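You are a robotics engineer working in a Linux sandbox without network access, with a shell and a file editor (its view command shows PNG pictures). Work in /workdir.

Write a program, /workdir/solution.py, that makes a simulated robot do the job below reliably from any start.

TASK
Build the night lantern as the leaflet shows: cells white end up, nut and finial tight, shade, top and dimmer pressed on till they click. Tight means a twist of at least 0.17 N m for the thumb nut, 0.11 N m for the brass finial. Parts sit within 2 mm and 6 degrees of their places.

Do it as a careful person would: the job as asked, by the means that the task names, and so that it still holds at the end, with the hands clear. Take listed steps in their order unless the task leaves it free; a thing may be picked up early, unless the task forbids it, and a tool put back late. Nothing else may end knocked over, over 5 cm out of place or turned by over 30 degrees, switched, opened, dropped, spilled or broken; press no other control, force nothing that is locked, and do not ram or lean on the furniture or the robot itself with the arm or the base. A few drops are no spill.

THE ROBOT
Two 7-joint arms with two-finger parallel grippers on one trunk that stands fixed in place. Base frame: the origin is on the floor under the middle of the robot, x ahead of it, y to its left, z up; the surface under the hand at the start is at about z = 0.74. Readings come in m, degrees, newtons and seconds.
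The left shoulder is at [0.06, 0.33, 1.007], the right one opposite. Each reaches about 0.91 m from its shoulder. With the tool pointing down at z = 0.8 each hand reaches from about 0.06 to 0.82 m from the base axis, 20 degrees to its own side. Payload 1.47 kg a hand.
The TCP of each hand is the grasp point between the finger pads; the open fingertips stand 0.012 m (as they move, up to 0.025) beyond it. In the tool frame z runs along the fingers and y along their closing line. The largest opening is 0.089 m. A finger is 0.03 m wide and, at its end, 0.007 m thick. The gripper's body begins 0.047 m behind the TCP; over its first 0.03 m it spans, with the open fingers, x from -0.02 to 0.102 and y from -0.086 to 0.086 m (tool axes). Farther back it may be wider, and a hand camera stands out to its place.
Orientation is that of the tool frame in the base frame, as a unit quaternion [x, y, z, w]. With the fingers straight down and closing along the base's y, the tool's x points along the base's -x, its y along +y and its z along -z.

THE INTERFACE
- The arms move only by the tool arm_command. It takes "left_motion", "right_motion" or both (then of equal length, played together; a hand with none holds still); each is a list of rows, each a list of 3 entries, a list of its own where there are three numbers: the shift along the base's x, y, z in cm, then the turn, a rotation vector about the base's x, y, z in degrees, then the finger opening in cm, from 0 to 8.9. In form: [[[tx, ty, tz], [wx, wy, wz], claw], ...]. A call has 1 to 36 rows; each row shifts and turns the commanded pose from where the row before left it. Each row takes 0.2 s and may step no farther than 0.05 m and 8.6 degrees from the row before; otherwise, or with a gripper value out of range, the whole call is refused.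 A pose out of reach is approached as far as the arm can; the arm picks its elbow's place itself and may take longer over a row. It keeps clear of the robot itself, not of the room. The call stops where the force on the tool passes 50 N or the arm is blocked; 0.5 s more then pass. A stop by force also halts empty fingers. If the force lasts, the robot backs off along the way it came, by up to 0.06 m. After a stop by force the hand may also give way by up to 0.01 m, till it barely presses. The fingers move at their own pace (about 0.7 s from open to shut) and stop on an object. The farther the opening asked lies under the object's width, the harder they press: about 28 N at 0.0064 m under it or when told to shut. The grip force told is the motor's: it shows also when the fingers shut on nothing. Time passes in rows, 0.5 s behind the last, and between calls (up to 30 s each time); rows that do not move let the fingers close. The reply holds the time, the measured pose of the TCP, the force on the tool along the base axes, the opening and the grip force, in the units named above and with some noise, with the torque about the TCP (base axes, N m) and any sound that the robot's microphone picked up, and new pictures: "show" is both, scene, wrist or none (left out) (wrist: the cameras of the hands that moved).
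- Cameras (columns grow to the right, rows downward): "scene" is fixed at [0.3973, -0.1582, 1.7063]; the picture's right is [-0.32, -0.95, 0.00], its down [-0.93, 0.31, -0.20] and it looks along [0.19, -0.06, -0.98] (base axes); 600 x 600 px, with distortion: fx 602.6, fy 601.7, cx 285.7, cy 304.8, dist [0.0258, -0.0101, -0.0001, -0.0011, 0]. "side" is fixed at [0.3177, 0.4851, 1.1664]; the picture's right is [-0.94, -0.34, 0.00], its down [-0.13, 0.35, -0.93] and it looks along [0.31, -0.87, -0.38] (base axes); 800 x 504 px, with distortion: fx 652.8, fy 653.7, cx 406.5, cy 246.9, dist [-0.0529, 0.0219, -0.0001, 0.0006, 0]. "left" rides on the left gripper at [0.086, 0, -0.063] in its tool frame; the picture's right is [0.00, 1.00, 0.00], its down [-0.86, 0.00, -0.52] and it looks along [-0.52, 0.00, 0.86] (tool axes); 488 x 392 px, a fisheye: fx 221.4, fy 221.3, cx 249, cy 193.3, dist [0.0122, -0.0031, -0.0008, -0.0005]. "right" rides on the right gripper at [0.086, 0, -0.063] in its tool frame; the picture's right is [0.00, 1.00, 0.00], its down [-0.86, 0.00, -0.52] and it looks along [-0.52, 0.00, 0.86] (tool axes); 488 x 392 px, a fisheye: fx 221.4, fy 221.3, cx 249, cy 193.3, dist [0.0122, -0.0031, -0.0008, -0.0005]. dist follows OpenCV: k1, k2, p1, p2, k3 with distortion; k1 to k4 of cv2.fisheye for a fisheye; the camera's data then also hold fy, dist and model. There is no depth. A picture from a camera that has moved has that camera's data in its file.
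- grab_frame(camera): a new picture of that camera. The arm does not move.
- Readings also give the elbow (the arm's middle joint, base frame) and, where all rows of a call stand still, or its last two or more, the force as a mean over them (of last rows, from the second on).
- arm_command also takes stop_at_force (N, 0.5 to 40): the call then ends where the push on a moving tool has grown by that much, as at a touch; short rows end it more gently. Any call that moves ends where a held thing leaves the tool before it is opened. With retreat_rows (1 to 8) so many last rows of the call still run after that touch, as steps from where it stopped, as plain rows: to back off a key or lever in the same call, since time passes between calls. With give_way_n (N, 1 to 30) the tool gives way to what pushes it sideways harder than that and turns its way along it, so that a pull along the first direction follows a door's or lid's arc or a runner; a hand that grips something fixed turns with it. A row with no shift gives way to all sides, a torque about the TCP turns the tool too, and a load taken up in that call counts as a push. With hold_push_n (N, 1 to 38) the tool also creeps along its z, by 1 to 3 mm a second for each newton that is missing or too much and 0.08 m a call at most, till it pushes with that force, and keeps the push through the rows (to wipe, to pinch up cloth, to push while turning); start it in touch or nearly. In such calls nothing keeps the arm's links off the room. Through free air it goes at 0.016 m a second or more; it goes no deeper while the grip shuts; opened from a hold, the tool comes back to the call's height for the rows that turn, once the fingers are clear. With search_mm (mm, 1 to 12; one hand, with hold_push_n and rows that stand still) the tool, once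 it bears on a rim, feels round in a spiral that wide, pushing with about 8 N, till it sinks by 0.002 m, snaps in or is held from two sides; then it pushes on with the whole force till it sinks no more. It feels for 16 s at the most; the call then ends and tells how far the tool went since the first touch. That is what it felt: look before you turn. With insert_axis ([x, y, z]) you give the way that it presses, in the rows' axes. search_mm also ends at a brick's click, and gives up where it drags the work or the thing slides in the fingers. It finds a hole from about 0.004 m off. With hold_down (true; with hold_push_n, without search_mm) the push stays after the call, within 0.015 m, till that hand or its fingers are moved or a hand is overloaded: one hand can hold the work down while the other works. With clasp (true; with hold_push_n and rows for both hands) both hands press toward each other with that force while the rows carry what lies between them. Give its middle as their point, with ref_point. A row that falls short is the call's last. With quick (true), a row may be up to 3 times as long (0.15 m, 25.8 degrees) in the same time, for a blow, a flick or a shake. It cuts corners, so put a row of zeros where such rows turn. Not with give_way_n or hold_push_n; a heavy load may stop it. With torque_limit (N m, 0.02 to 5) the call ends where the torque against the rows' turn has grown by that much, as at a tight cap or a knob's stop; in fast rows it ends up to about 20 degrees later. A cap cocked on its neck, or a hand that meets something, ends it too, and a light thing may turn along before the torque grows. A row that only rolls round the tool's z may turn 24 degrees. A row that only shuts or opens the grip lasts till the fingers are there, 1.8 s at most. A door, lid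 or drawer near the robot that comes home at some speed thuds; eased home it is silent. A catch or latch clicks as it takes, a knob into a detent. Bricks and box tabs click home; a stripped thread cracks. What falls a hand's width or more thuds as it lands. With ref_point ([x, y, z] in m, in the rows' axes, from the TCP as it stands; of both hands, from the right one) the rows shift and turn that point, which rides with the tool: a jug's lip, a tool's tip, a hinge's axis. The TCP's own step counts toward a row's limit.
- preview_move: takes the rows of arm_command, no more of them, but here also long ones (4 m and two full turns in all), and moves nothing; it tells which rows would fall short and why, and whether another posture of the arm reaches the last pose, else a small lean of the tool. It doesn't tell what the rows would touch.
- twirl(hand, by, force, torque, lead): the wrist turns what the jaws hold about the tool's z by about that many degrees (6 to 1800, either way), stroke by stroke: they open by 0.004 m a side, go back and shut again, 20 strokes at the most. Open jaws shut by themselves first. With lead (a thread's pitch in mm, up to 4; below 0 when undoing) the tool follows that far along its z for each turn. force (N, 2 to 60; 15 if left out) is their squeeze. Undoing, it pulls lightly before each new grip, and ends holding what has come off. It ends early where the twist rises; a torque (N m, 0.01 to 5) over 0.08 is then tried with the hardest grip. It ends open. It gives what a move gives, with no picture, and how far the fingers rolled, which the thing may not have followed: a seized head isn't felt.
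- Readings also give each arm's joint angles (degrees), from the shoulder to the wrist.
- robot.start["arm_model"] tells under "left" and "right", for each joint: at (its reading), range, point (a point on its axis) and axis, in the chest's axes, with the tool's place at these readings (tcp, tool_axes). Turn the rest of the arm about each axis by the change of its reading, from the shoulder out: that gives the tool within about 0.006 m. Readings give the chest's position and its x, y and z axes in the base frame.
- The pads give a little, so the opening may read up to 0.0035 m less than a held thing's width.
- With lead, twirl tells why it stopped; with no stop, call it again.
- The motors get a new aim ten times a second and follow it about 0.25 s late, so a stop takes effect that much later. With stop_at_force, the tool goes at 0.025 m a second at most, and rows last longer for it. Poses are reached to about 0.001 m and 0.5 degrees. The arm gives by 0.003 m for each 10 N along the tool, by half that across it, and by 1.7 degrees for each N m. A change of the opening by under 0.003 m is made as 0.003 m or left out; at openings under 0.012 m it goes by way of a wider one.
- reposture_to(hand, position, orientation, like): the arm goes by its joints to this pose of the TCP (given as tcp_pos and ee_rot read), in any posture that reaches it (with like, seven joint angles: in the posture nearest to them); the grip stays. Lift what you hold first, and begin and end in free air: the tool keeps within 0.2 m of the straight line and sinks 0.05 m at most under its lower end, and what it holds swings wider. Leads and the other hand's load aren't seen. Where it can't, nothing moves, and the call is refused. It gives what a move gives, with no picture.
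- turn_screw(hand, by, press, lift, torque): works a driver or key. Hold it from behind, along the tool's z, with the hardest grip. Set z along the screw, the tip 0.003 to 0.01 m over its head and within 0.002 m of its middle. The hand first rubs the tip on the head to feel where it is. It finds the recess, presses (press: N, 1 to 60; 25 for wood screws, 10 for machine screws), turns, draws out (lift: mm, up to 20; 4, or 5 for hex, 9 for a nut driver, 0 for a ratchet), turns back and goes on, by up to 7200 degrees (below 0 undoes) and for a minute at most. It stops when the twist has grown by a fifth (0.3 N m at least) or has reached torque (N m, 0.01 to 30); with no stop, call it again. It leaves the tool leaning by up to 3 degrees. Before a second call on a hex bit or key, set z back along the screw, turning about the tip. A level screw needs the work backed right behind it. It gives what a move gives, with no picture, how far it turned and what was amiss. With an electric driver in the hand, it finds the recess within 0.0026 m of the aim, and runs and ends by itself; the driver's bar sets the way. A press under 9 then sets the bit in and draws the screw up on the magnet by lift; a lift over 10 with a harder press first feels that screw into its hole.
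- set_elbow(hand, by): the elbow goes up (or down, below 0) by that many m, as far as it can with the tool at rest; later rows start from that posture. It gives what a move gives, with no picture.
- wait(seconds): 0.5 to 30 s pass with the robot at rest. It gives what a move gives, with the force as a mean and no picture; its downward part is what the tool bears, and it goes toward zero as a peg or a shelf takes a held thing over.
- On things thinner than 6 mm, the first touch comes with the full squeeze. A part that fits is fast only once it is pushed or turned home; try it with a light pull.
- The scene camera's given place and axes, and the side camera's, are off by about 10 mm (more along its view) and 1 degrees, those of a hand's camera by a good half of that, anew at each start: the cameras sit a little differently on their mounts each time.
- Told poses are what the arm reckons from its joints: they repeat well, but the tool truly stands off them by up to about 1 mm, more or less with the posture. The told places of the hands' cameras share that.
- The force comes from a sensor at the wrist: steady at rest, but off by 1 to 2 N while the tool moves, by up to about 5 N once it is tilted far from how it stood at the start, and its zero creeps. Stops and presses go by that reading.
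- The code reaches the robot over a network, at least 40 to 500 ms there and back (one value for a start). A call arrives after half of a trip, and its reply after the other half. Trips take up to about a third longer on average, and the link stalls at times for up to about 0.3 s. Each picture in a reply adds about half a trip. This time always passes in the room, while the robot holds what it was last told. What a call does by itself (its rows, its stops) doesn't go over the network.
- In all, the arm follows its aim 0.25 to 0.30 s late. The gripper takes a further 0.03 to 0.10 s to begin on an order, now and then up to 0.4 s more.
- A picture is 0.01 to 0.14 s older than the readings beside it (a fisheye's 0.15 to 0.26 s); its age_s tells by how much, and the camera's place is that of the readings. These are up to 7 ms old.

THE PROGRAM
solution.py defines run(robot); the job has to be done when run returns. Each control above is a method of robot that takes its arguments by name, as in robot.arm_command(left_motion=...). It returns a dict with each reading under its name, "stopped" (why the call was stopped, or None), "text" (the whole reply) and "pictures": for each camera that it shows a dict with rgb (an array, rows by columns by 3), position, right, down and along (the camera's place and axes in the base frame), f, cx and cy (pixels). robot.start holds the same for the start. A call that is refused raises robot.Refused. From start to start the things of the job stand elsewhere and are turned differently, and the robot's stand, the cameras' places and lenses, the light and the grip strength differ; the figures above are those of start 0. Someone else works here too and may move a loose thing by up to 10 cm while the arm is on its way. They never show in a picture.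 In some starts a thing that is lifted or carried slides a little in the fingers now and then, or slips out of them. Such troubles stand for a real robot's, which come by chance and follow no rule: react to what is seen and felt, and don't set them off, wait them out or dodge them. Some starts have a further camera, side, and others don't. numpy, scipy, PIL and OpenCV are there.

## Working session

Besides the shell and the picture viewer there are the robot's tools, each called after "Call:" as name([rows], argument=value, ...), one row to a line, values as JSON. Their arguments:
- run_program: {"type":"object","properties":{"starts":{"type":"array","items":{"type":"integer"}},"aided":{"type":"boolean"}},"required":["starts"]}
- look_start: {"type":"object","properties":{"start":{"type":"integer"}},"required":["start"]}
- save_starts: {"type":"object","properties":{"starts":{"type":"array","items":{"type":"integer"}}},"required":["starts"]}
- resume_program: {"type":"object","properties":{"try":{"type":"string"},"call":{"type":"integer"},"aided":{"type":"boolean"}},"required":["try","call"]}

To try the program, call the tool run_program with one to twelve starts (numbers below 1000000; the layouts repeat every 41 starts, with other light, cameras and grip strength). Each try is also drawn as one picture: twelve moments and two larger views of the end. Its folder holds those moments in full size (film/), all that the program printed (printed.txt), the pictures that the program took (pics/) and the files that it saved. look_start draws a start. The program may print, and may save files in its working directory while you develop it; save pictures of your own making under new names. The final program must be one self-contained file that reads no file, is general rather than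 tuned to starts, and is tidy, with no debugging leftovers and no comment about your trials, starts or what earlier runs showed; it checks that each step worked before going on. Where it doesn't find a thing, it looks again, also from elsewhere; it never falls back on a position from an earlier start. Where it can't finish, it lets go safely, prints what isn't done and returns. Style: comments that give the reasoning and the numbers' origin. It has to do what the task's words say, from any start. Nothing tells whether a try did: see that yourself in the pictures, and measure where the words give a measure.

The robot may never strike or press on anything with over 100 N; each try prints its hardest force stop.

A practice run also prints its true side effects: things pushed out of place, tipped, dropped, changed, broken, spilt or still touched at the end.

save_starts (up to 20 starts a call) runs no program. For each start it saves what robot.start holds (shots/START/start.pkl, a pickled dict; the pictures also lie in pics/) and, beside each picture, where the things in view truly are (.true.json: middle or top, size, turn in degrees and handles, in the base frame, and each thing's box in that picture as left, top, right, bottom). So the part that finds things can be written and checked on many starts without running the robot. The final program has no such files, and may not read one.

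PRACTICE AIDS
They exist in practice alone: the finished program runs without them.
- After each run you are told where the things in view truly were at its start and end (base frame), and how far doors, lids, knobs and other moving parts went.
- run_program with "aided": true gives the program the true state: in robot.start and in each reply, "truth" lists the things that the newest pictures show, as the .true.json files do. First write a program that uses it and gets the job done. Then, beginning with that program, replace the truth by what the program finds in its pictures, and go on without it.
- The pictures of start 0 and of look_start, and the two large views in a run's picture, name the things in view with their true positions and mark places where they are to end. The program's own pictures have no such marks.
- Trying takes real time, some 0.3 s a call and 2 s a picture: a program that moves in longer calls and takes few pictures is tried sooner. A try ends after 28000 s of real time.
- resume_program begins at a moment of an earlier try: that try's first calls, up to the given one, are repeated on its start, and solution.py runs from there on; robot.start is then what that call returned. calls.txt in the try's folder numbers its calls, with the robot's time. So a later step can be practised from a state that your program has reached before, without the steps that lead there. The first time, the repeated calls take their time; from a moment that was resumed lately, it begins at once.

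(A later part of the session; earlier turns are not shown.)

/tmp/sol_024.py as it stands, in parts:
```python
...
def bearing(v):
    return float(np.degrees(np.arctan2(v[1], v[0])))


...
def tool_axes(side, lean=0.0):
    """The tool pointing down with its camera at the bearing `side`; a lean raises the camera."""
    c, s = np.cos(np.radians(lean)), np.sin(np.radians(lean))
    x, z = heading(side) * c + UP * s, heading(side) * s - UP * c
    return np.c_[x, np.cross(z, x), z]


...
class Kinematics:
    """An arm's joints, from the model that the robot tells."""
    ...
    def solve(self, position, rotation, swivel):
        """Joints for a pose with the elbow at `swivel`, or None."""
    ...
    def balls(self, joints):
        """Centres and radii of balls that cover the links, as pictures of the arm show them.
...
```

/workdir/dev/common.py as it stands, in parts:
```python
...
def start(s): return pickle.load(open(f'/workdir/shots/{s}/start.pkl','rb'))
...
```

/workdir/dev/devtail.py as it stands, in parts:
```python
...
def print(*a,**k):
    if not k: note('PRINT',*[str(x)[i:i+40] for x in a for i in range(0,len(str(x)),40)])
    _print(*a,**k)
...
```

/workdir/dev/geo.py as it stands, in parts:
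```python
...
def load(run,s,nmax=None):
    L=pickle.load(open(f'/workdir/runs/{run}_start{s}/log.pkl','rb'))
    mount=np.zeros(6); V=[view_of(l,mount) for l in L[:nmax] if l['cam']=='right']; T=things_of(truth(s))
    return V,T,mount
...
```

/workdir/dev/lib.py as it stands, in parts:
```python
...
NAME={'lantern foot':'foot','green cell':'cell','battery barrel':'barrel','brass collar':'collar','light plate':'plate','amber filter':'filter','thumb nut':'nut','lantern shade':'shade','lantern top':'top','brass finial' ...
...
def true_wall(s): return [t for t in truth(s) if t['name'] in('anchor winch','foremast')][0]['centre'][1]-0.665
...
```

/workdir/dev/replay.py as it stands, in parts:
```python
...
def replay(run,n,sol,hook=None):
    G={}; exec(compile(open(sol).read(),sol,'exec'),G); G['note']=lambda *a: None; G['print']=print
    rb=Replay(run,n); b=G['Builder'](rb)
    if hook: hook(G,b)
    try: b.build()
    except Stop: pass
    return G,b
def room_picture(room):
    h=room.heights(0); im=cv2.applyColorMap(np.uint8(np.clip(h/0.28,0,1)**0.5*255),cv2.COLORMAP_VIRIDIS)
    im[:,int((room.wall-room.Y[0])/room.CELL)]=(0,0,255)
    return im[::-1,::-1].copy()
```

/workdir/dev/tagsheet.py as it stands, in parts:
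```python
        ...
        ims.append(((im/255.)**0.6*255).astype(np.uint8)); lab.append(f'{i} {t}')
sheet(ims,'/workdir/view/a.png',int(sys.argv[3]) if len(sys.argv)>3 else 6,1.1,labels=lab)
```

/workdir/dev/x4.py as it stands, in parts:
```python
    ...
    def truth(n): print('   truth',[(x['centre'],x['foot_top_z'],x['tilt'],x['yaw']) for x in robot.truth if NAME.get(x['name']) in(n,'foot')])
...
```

```bash
cd /workdir; cat dev/showlog.py; grep -n -E "twist|stroke|grip nut" runs/024_start51/notes.txt | sed -n 1,48p | cut -c1-150; sed -n 280,292p runs/024_start51/calls.txt | cut -c1-200
```

```text
import pickle,sys,numpy as np
from scipy.spatial.transform import Rotation as Rot
np.set_printoptions(precision=2,suppress=True,linewidth=220,sign=' ')
st,log=pickle.load(open(f'/workdir/runs/{sys.argv[1]}/log.pkl','rb'))
a,b=int(sys.argv[2]),int(sys.argv[3]); h=sys.argv[4] if len(sys.argv)>4 else 'right'
prev=st
for i,(n,kw,r) in enumerate(log,1):
    if isinstance(r,str) or 'time_s' not in r:
        if a<=i<=b: print(i,n,r if isinstance(r,str) else '')
        continue
    if a<=i<=b:
        p=np.array(r[h+'_tcp_pos'])*1e3; d=p-np.array(prev[h+'_tcp_pos'])*1e3
        dr=(Rot.from_quat(r[h+'_ee_rot'])*Rot.from_quat(prev[h+'_ee_rot']).inv()).as_rotvec(degrees=True)
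        if n=='arm_command' and h+'_motion' in kw:
            m=kw[h+'_motion']; s=np.sum([x[0] for x in m],0)*10.; w=np.sum([x[1] for x in m],0)*1.
            print(i,'rows',len(m),'ask',s,w,'got',d,dr,'at',p,np.array(r[h+'_contact_force']),{k:v for k,v in kw.items() if 'motion' not in k} or '',(r['stopped'] or '')[:20])
        elif n=='reposture_to': print(i,n,'err',p-np.array(kw['position'])*1e3,'at',p,r[h+'_joint angles'])
        else: print(i,n,kw,'got',d,dr,'at',p)
    prev=r
70:198 426 grip nut 15 0 23.2
75:214 459 grip nut 165 0 23.2
76:215 463 stroke 314.92 314.92 81.5 [0.01, 0.0, 0.03] None
77:221 475 grip nut 165 0 23.2
78:222 480 stroke 315.28 630.2 80.52 [0.07, -0.06, 0.03] None
79:228 491 grip nut 165 0 23.2
80:229 495 stroke 314.81 945.01 79.85 [0.02, 0.07, 0.04] None
81:235 507 grip nut 165 0 23.2
82:236 512 stroke 315.39 1260.4 78.87 [0.07, 0.05, 0.03] None
83:242 523 grip nut 165 0 23.2
84:243 528 stroke 315.28 1575.68 78.3 [-0.04, 0.08, 0.03] None
85:249 540 grip nut 165 0 23.2
86:250 545 stroke 314.56 1890.24 77.22 [0.02, -0.01, 0.03] None
87:255 554 grip nut 165 0 23.2
88:256 557 stroke 112.19 2002.44 77.15 [-0.05, -0.01, -0.05] stopped in row 6 (right hand): the torqu
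89:261 564 grip nut 143 0 23.2
90:262 566 twist 0.07 23.2 77.0 [-0.7 -0.8  2.8]
91:263 567 twist 0.06 23.2 77.0 [-0.8 -0.8  3. ]
92:264 569 twist 0.09 23.2 77.0 [-0.3 -0.7  2.8]
93:265 570 twist 0.08 23.2 77.0 [-0.1  0.1  0.2]
94:266 572 twist 0.09 23.2 77.0 [-2.2 -0.7  5.3]
95:267 573 twist 0.09 23.2 77.0 [-0.3  0.   0.2]
96:268 574 twist 0.11 23.2 76.9 [-1.  -0.5  2.6]
97:269 576 twist 0.09 23.2 76.9 [-1.1 -0.3  3.1]
98:270 577 twist 0.1 23.2 76.9 [-0.9 -0.2  3.1]
99:271 578 twist 0.11 23.2 76.9 [-1.1  0.   2.8]
100:272 580 twist 0.12 23.2 76.9 [-0.8 -0.3  3. ]
101:273 581 twist 0.1 23.2 76.9 [ 0.  -0.3  0.6]
102:274 583 twist 0.17 23.2 76.9 [-1.  -0.4  2.5]
103:275 584 twist 0.13 23.2 76.9 [-3.1 -1.8  4. ]
104:276 586 twist 0.17 23.2 76.9 [-1.3 -1.2  3.2]
105:277 587 twist 0.12 23.2 76.9 [-0.2 -0.2  0.7]
106:278 589 twist 0.2 23.2 76.8 [-1.2 -0.4  2.6]
107:279 590 twist 0.16 23.2 76.8 [-2.  -1.5  0.7]
108:280 592 twist 0.13 23.2 76.8 [-0.9 -1.4  2.7]
109:281 593 twist 0.16 23.2 76.8 [-0.8 -0.8  2.7]
110:282 594 twist 0.15 23.2 76.8 [-1.1 -0.3  2.9]
111:283 596 twist 0.16 23.2 76.8 [0.  0.1 0.2]
112:284 597 twist 0.18 23.2 76.8 [-1.4 -0.2  2.9]
113:285 598 twist 0.17 23.2 76.8 [0.1 0.1 0.7]
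114:286 600 twist 0.21 23.2 76.8 [-0.3 -0.2  3. ]
115:287 601 twist 0.27 23.2 76.7 [0.9 0.  0.5]
152:373 808 stroke 315.39 315.39 146.1 [0.0, 0.04, 0.03] None
154:380 824 stroke 314.92 630.31 145.13 [0.02, 0.08, 0.01] None
156:387 841 stroke 315.16 945.47 144.25 [-0.03, 0.03, 0.02] None
158:394 856 stroke 315.03 1260.5 143.28 [-0.02, 0.08, 0.01] None
160:401 872 stroke 315.14 1575.65 142.1 [-0.12, 0.04, 0.03] None
162:408 889 stroke 315.16 1890.81 141.33 [-0.04, 0.03, 0.03] None
280 591.6 s arm_command
281 593.0 s arm_command
282 594.4 s arm_command
283 595.8 s arm_command
284 597.2 s arm_command
285 598.5 s arm_command
286 599.9 s arm_command
287 601.3 s arm_command
288 602.7 s arm_command
289 604.0 s arm_command
290 605.6 s arm_command
291 607.3 s reposture_to
292 609.6 s reposture_to
```

```bash
cd /workdir; export OMP_NUM_THREADS=1 OPENBLAS_NUM_THREADS=1; cat > /tmp/heard.py <<'E'
import pickle,sys,glob,os,numpy as np
for run in sys.argv[1:]:
    f=run+'/log.pkl'
    if not os.path.exists(f): continue
    st,log=pickle.load(open(f,'rb')); tags=pickle.load(open(run+'/tags.pkl','rb'))
    print('==',run,len(log))
    for i,(n,kw,r) in enumerate(log,1):
        if isinstance(r,str): continue
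        h=r.get('heard') or ''
        if 'pop' in h or 'snap' in h or 'crack' in h:
            m=[t for t,j in tags if t.startswith('MOUNT') and j<i]
            rot=sum(x[1][2] for x in kw.get('right_motion',[]))
            print('  ',i,m[-1][6:] if m else '',h[:30],{k:v for k,v in kw.items() if 'motion' not in k and n=='arm_command'},round(rot),r['right_contact_force'],round(r['right_tcp_pos'][2]*1e3-740,1),(r['stopped'] or '')[:18])
E
python3 /tmp/heard.py runs/021_start* runs/024_start* | grep -v "dimmer snap" | cut -c1-170
```

```text
== runs/021_start1 403
   303 shade snap {'hold_push_n': 18} 0 [-6.3, 1.6, 17.2] 135.8 
   322 top snap {'hold_push_n': 12} 0 [-5.2, 1.1, 12.2] 151.6 
== runs/021_start15 589
== runs/021_start17 431
   332 shade snap {'hold_push_n': 18} 0 [-7.5, -2.5, 19.1] 135.7 
   352 top snap {'hold_push_n': 12} 0 [-6.5, -2.0, 12.6] 152.1 
== runs/021_start21 692
   320 shade snap {'hold_push_n': 24} 0 [-9.1, 0.0, 21.7] 138.3 
   364 top snap {'hold_push_n': 12} 0 [-2.4, 1.4, 12.1] 152.3 
== runs/021_start25 447
   346 shade snap {'hold_push_n': 24} 0 [-8.8, -0.5, 22.6] 134.2 
   366 top snap {'hold_push_n': 18} 0 [-7.1, 1.4, 17.4] 151.6 
== runs/021_start5 391
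   289 shade snap {'hold_push_n': 24} 0 [-10.2, -0.2, 23.3] 135.5 
   308 top snap {'hold_push_n': 12} 0 [-5.4, -0.4, 12.8] 152.6 
   385 finial pop {'hold_push_n': 14, 'torque_limit': 0.165} -108 [0.6, -0.1, -0.6] 178.7 stopped in row 3 (
   386 finial snap {'hold_push_n': 12} 0 [-5.8, -0.7, 12.5] 178.6 
== runs/021_start6 466
   368 shade snap {'hold_push_n': 24} 0 [-8.8, 1.0, 22.7] 134.3 
   386 top snap {'hold_push_n': 12} 0 [-6.7, 1.3, 11.6] 151.8 
== runs/021_start8 535
== runs/024_start15 1775
   367 shade snap {'hold_push_n': 24} 0 [-7.2, 0.3, 21.9] 133.6 
   386 top snap {'hold_push_n': 12} 0 [-4.7, -0.4, 11.8] 152.6 
== runs/024_start45 1813
   384 shade snap {'hold_push_n': 24} 0 [-9.2, 1.5, 22.0] 133.9 
   403 top snap {'hold_push_n': 12} 0 [-6.3, 0.3, 11.3] 151.7 
== runs/024_start50 1734
   301 shade snap {'hold_push_n': 18} 0 [-7.8, 1.6, 17.6] 135.7 
   341 top snap {'hold_push_n': 12} 0 [-3.7, 0.2, 8.8] 153.2 
== runs/024_start51 1751
   326 shade snap {'hold_push_n': 24} 0 [-8.3, -1.2, 22.9] 135.0 
   346 top snap {'hold_push_n': 12} 0 [-4.7, -0.1, 11.2] 151.7 
== runs/024_start64 798
   300 shade snap {'hold_push_n': 24} 0 [-9.0, 1.8, 22.5] 133.3 
   318 top snap {'hold_push_n': 12} 0 [-4.3, -1.0, 10.9] 151.6 
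   387 finial pop {'hold_push_n': 4, 'torque_limit': 0.1} -315 [0.0, -0.1, 2.8] 180.1 stopped in row 6 (
== runs/024_start67 1795
   379 shade snap {'hold_push_n': 18} 0 [-8.3, -1.5, 17.0] 140.7 
   399 top snap {'hold_push_n': 12} 0 [-6.0, -2.3, 10.1] 151.2 
== runs/024_start68 1612
   316 shade snap {'hold_push_n': 24} 0 [-9.8, -1.9, 22.9] 134.8 
   334 top snap {'hold_push_n': 12} 0 [-4.5, -0.9, 11.0] 151.4 
```

```bash
cd /workdir; export OMP_NUM_THREADS=1 OPENBLAS_NUM_THREADS=1; cat > /tmp/lay.py <<'E'
import sys; sys.path.insert(0,'/workdir/dev')
from lib import *
for s in range(30):
    T=truth(s); f=[t for t in T if t['name']=='lantern foot'][0]['centre']; w=true_wall(s)
    o=[(t['name'],np.round(np.array(t['centre'])-[f[0],f[1],0.74],2).tolist(),np.round(t['size'],2).tolist()) for t in T if t['name'] not in NAME and t['centre'][0]<f[0]+0.05 and t['centre'][1]<0.5]
    print(s,np.round(f[:2],3),'wall',round(w,3),[(n[:8],p[:2],round(p[2]+z[2]/2,2)) for n,p,z in o][:9])
E
python3 /tmp/lay.py | cut -c1-330; sed -n 1,60p src/d_view.py
```

```text
0 [ 0.61 -0.27] wall -0.55 [('anchor w', [-0.09, 0.38], 0.01), ('foremast', [0.01, 0.38], 0.06), ('deck cra', [-0.09, 0.47], 0.04)]
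1 [ 0.57 -0.22] wall -0.5 [('anchor w', [-0.04, 0.38], 0.01), ('deck cra', [-0.04, 0.47], 0.04)]
2 [ 0.68 -0.23] wall -0.55 [('anchor w', [-0.1, 0.35], 0.01), ('foremast', [-0.0, 0.35], 0.06), ('deck cra', [-0.1, 0.44], 0.04)]
3 [ 0.52 -0.31] wall -0.5 [('anchor w', [-0.04, 0.47], 0.01), ('deck cra', [-0.04, 0.56], 0.04)]
4 [ 0.6  -0.28] wall -0.6 [('anchor w', [-0.12, 0.34], 0.01), ('foremast', [-0.02, 0.34], 0.06), ('deck cra', [-0.12, 0.43], 0.04)]
5 [ 0.57 -0.16] wall -0.5 [('anchor w', [-0.1, 0.33], 0.01), ('foremast', [0.0, 0.33], 0.06), ('deck cra', [-0.1, 0.41], 0.04)]
6 [ 0.62 -0.48] wall -0.55 [('anchor w', [-0.15, 0.6], 0.01), ('foremast', [-0.05, 0.6], 0.06)]
7 [ 0.53 -0.18] wall -0.55 [('anchor w', [-0.0, 0.29], 0.01), ('deck cra', [-0.0, 0.38], 0.04)]
8 [ 0.46 -0.16] wall -0.55 []
9 [ 0.57 -0.21] wall -0.55 [('anchor w', [-0.09, 0.33], 0.01), ('foremast', [0.01, 0.33], 0.06), ('deck cra', [-0.09, 0.41], 0.04)]
10 [ 0.57 -0.14] wall -0.5 [('anchor w', [-0.09, 0.31], 0.01), ('foremast', [0.01, 0.31], 0.06), ('deck cra', [-0.09, 0.39], 0.04)]
11 [ 0.6  -0.11] wall -0.5 [('foremast', [-0.03, 0.27], 0.06), ('anchor w', [-0.13, 0.27], 0.01), ('deck cra', [-0.13, 0.36], 0.04)]
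12 [ 0.54 -0.26] wall -0.55 [('anchor w', [-0.07, 0.38], 0.01), ('foremast', [0.03, 0.38], 0.06), ('deck cra', [-0.07, 0.46], 0.04)]
13 [ 0.61 -0.15] wall -0.5 [('anchor w', [-0.14, 0.31], 0.01), ('foremast', [-0.04, 0.31], 0.06), ('deck cra', [-0.14, 0.4], 0.04)]
14 [ 0.67 -0.3 ] wall -0.5 [('anchor w', [-0.19, 0.46], 0.01), ('foremast', [-0.09, 0.46], 0.06), ('deck cra', [-0.19, 0.55], 0.04)]
15 [ 0.53 -0.21] wall -0.55 [('anchor w', [0.0, 0.32], 0.01), ('deck cra', [0.0, 0.41], 0.04)]
16 [ 0.46 -0.24] wall -0.5 [('anchor w', [0.02, 0.41], 0.01), ('deck cra', [0.02, 0.49], 0.04)]
17 [ 0.43 -0.19] wall -0.55 []
18 [ 0.58 -0.16] wall -0.5 [('anchor w', [-0.1, 0.33], 0.01), ('foremast', [-0.0, 0.33], 0.06), ('deck cra', [-0.1, 0.41], 0.04)]
19 [ 0.55 -0.14] wall -0.5 [('foremast', [0.02, 0.31], 0.06), ('anchor w', [-0.08, 0.31], 0.01), ('deck cra', [-0.08, 0.4], 0.04)]
20 [ 0.38 -0.26] wall -0.5 []
21 [ 0.67 -0.16] wall -0.5 [('anchor w', [-0.09, 0.32], 0.01), ('deck cra', [-0.09, 0.41], 0.04), ('foremast', [0.01, 0.32], 0.06)]
22 [ 0.52 -0.28] wall -0.6 [('anchor w', [-0.04, 0.35], 0.01), ('deck cra', [-0.04, 0.43], 0.04)]
23 [ 0.51 -0.28] wall -0.55 [('anchor w', [-0.04, 0.4], 0.01), ('deck cra', [-0.04, 0.48], 0.04)]
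24 [ 0.64 -0.18] wall -0.5 [('anchor w', [-0.12, 0.34], 0.01), ('foremast', [-0.02, 0.34], 0.06), ('deck cra', [-0.12, 0.43], 0.04)]
25 [ 0.75 -0.3 ] wall -0.55 [('anchor w', [-0.23, 0.42], 0.01), ('deck cra', [-0.23, 0.5], 0.04), ('foremast', [-0.13, 0.42], 0.06)]
26 [ 0.58 -0.13] wall -0.5 [('anchor w', [-0.11, 0.29], 0.01), ('foremast', [-0.01, 0.29], 0.06), ('deck cra', [-0.11, 0.38], 0.04)]
27 [ 0.59 -0.1 ] wall -0.5 [('anchor w', [-0.12, 0.27], 0.01), ('foremast', [-0.02, 0.27], 0.06), ('deck cra', [-0.12, 0.35], 0.04)]
28 [ 0.62 -0.1 ] wall -0.5 [('anchor w', [-0.14, 0.27], 0.01), ('foremast', [-0.04, 0.27], 0.06), ('deck cra', [-0.14, 0.35], 0.04)]
29 [ 0.68 -0.34] wall -0.5 [('anchor w', [-0.21, 0.51], 0.01), ('foremast', [-0.11, 0.51], 0.06), ('deck cra', [-0.21, 0.59], 0.04)]

def tip_reach(opening):
    """How far the fingertips stand beyond the TCP.

    The fingers swing on links; a link of 55 mm gives the told 12 mm when open and 25 mm
    at the most."""
    return np.sqrt(0.055 ** 2 - (opening / 2 - 0.009) ** 2) - 0.030


def finger_boxes(opening):
    """The fingers as boxes (low corner, high corner) in the tool frame."""
    half, tip = opening / 2, tip_reach(opening)
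    one_side = [((-0.015, half, tip - 0.045), (0.015, half + 0.007, tip)),  # pad
                ((-0.015, half, tip - 0.062), (0.015, half + 0.013, tip - 0.008)),  # its back
                ((-0.018, half, -0.075), (0.018, half + 0.030, tip - 0.045))]  # links
    boxes = np.array(one_side)
    mirrored = boxes * [1, -1, 1]
    mirrored[:, :, 1] = mirrored[:, ::-1, 1].copy()
    return np.concatenate([boxes, mirrored])


MAT = np.array([70.0, 90.0, 58.0])  # the mat's red, green and blue where it is well lit
SHADED_MAT = np.array([18.0, 24.0, 12.5])  # and under the arm, where only the room's warmer light gets
# The parts' colours, as shares of red, green and blue. Any grey counts as white, dark grey as black too.
TINTS = {"white": (0.35, 0.345, 0.305), "blue": (0.18, 0.24, 0.58), "green": (0.21, 0.57, 0.22),
         "brass": (0.52, 0.38, 0.10), "black": (0.35, 0.345, 0.305)}


class View:
    """A picture with its camera.

    `mount` is the camera's error as shift and turn in its own axes. All views of one
    camera share the array, so that they follow when it is fitted anew. `hand` is the tool's
    (position, axes, opening) for a camera that rides on a gripper."""

    def __init__(self, picture, mount, hand=None):
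        self.picture, self.mount, self.hand = picture, mount, hand
        self.told_position = np.array(picture["position"], float)
        self.told_axes = np.array([picture["right"], picture["down"], picture["along"]], float).T
        self.fisheye = picture.get("model") == "fisheye"
        self.focal = np.array([picture["f"], picture.get("fy", picture["f"])])
        self.centre = np.array([picture["cx"], picture["cy"]])
        self.dist = np.array(picture.get("dist", np.zeros(5)), float)
        self.rgb = np.asarray(picture["rgb"], np.float32)
        # Edges are taken relative to the brightness round them, so that one in the hand's
        # shadow counts like one in the light; the offset keeps dark grain from counting.
        self.tone = cv2.GaussianBlur(self.rgb, (0, 0), 0.6) + 25

    @property
    def eye(self):
        return self.told_position + self.told_axes @ self.mount[:3]

    @property
    def axes(self):
        return self.told_axes @ turn(self.mount[3:])

    def pixels(self, points):
        c = (points - self.eye) @ self.axes
        k = self.dist
        if self.fisheye:
```

```bash
cd /workdir; export OMP_NUM_THREADS=1 OPENBLAS_NUM_THREADS=1; cat > /tmp/m.py <<'E'
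import sys; sys.path.insert(0,'/workdir/dev')
from replay import *
ims=[]
for run in ['024_start50','024_start68','024_start45']:
    G,b=replay(run,40,'/tmp/sol_024.py')
    ims.append(room_picture(b.room)); print(b.scout.foot.position,b.room.front,b.room.wall)
cv2.imwrite('/workdir/view/a.png',np.hstack(ims))
E
python3 /tmp/m.py; cat > /tmp/ik.py <<'E'
import sys; sys.path.insert(0,'/workdir/dev')
from lib import *
st=start(0); K=Kinematics(st,'left'); print(K.range.T,K.at)
for foot in [(0.61,-0.27),(0.38,-0.26),(0.6,-0.1),(0.68,-0.34),(0.52,-0.40),(0.43,-0.19)]:
    f=np.array([*foot,0.74+0.133]); b=bearing(K.shoulder-f)
    for d in (-30,-15,0,15):
        R=tool_axes(b+d,-90); p=f-R[:,2]*0.015
        out=[]
        for sw in (50,26,10,-10,-26,-50):
            q=K.solve(p,R,sw)
            if q is not None:
                c,r=K.balls(q); out.append((sw,q.round().astype(int).tolist(),round(float((c[:,2]-r).min()-0.74),3)))
        print(foot,round(b+d),out)
E
python3 /tmp/ik.py | cut -c1-330
```

```text
[ 0.57 -0.21  0.74] 0.2 -0.5469999999999998
[ 0.59 -0.11  0.74] 0.2 -0.4989999999999998
[ 0.6  -0.28  0.74] 0.2 -0.5969999999999999
[[-175. -116. -175.   -3. -175.  -95. -175.]
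 [ 175.  118.  175.  181.  175.  178.  175.]] [  26.37    5.27   11.25   89.17   -1.04   85.57 -142.34]
(0.61, -0.27) 103 [(50, [-108, -72, 128, 81, 162, 75, 57], 0.063), (-26, [-161, -62, -151, 75, 115, 43, 25], 0.087)]
(0.61, -0.27) 118 [(26, [-130, -81, 155, 60, -18, -59, -145], 0.019), (-26, [-159, -59, -149, 81, 144, 40, 1], 0.087)]
(0.61, -0.27) 133 [(26, [-119, -77, 155, 72, 8, -55, -160], 0.012), (-26, [-146, -77, -155, 72, -8, -55, 160], -0.01)]
(0.61, -0.27) 148 [(50, [-92, -71, 126, 78, -137, 29, 15], 0.087), (26, [-106, -59, 149, 81, -144, 40, -1], 0.087), (-26, [-135, -81, -155, 60, 18, -59, 145], -0.018)]
(0.38, -0.26) 88 [(50, [-78, -61, 121, 120, 162, 95, 51], 0.076), (10, [-117, -38, 164, 117, 137, 77, 25], 0.087), (-10, [-147, -38, -164, 115, 128, 64, 15], 0.087)]
(0.38, -0.26) 103 [(26, [-107, -63, 154, 107, -15, -85, -154], 0.014), (10, [-108, -34, 162, 123, 159, 70, 18], 0.087), (-10, [-143, -34, -162, 121, 152, 63, 3], 0.087), (-26, [-165, -42, -140, 120, 147, 55, -9], 0.087)]
(0.38, -0.26) 118 [(26, [-97, -62, 153, 113, 8, -79, -158], 0.013), (-26, [-140, -62, -154, 113, -8, -79, 158], -0.011)]
(0.38, -0.26) 133 [(50, [-54, -61, 120, 117, -143, 43, 28], 0.087), (26, [-72, -42, 140, 120, -147, 55, 9], 0.087), (10, [-94, -34, 162, 121, -152, 63, -3], 0.087), (-10, [-129, -34, -162, 123, -159, 70, -18], 0.087), (-26, [-129, -63, -154, 107, 15, -85, 154], -0.014)]
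(0.6, -0.1) 111 [(50, [-102, -62, 122, 116, 162, 92, 51], 0.074), (26, [-141, -70, 154, 87, -35, -85, -146], 0.018), (10, [-141, -40, 164, 112, 138, 75, 27], 0.087), (-50, [157, -62, -121, 106, 112, 35, 0], 0.087)]
(0.6, -0.1) 126 [(26, [-131, -65, 154, 102, -15, -82, -153], 0.015), (10, [-132, -36, 163, 118, 159, 68, 18], 0.087), (-10, [-165, -37, -163, 117, 152, 61, 4], 0.087), (-50, [157, -62, -120, 112, 143, 42, -27], 0.087)]
(0.6, -0.1) 141 [(26, [-121, -63, 154, 109, 8, -76, -158], 0.013), (-26, [-162, -63, -154, 109, -8, -76, 158], -0.011)]
(0.6, -0.1) 156 [(50, [-80, -62, 120, 112, -143, 42, 27], 0.087), (26, [-98, -44, 141, 115, -148, 54, 8], 0.087), (10, [-118, -37, 163, 117, -152, 61, -4], 0.087), (-10, [-151, -36, -163, 118, -159, 68, -18], 0.087), (-26, [-152, -65, -154, 102, 15, -82, 153], -0.015)]
(0.68, -0.34) 103 []
(0.68, -0.34) 118 []
(0.68, -0.34) 133 []
(0.68, -0.34) 148 []
(0.52, -0.4) 92 [(50, [-106, -79, 130, 60, 161, 65, 60], 0.056), (-26, [-143, -72, -153, 54, 107, 39, 36], 0.087)]
(0.52, -0.4) 107 [(-26, [-142, -68, -152, 61, 139, 33, 8], 0.087), (-50, [-152, -77, -128, 58, 129, 23, -4], 0.087)]
(0.52, -0.4) 122 [(26, [-115, -88, 155, 46, 9, -42, -162], 0.012), (-26, [-130, -88, -156, 46, -9, -42, 162], -0.008)]
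(0.52, -0.4) 137 [(50, [-93, -77, 128, 58, -129, 23, 4], 0.087), (26, [-103, -68, 152, 61, -139, 33, -8], 0.087)]
(0.43, -0.19) 95 [(50, [-82, -60, 120, 127, 162, 99, 49], 0.079), (10, [-124, -34, 162, 124, 137, 79, 23], 0.087), (-10, [-158, -34, -162, 122, 128, 66, 13], 0.087), (-50, [164, -60, -118, 118, 114, 37, -5], 0.087)]
(0.43, -0.19) 110 [(10, [-114, -31, 160, 130, 159, 74, 17], 0.087), (-10, [-154, -31, -160, 128, 152, 66, 1], 0.087), (-50, [165, -59, -118, 124, 143, 45, -29], 0.087)]
(0.43, -0.19) 125 [(50, [-60, -58, 118, 130, -164, 62, 43], 0.087), (26, [-102, -60, 153, 121, 8, -84, -158], 0.013), (-26, [-148, -60, -153, 121, -8, -84, 158], -0.012)]
(0.43, -0.19) 140 [(50, [-56, -59, 118, 124, -143, 45, 29], 0.087), (26, [-74, -40, 137, 127, -147, 58, 10], 0.087), (10, [-97, -31, 160, 128, -152, 66, -1], 0.087), (-10, [-137, -31, -160, 130, -159, 74, -17], 0.087)]
```

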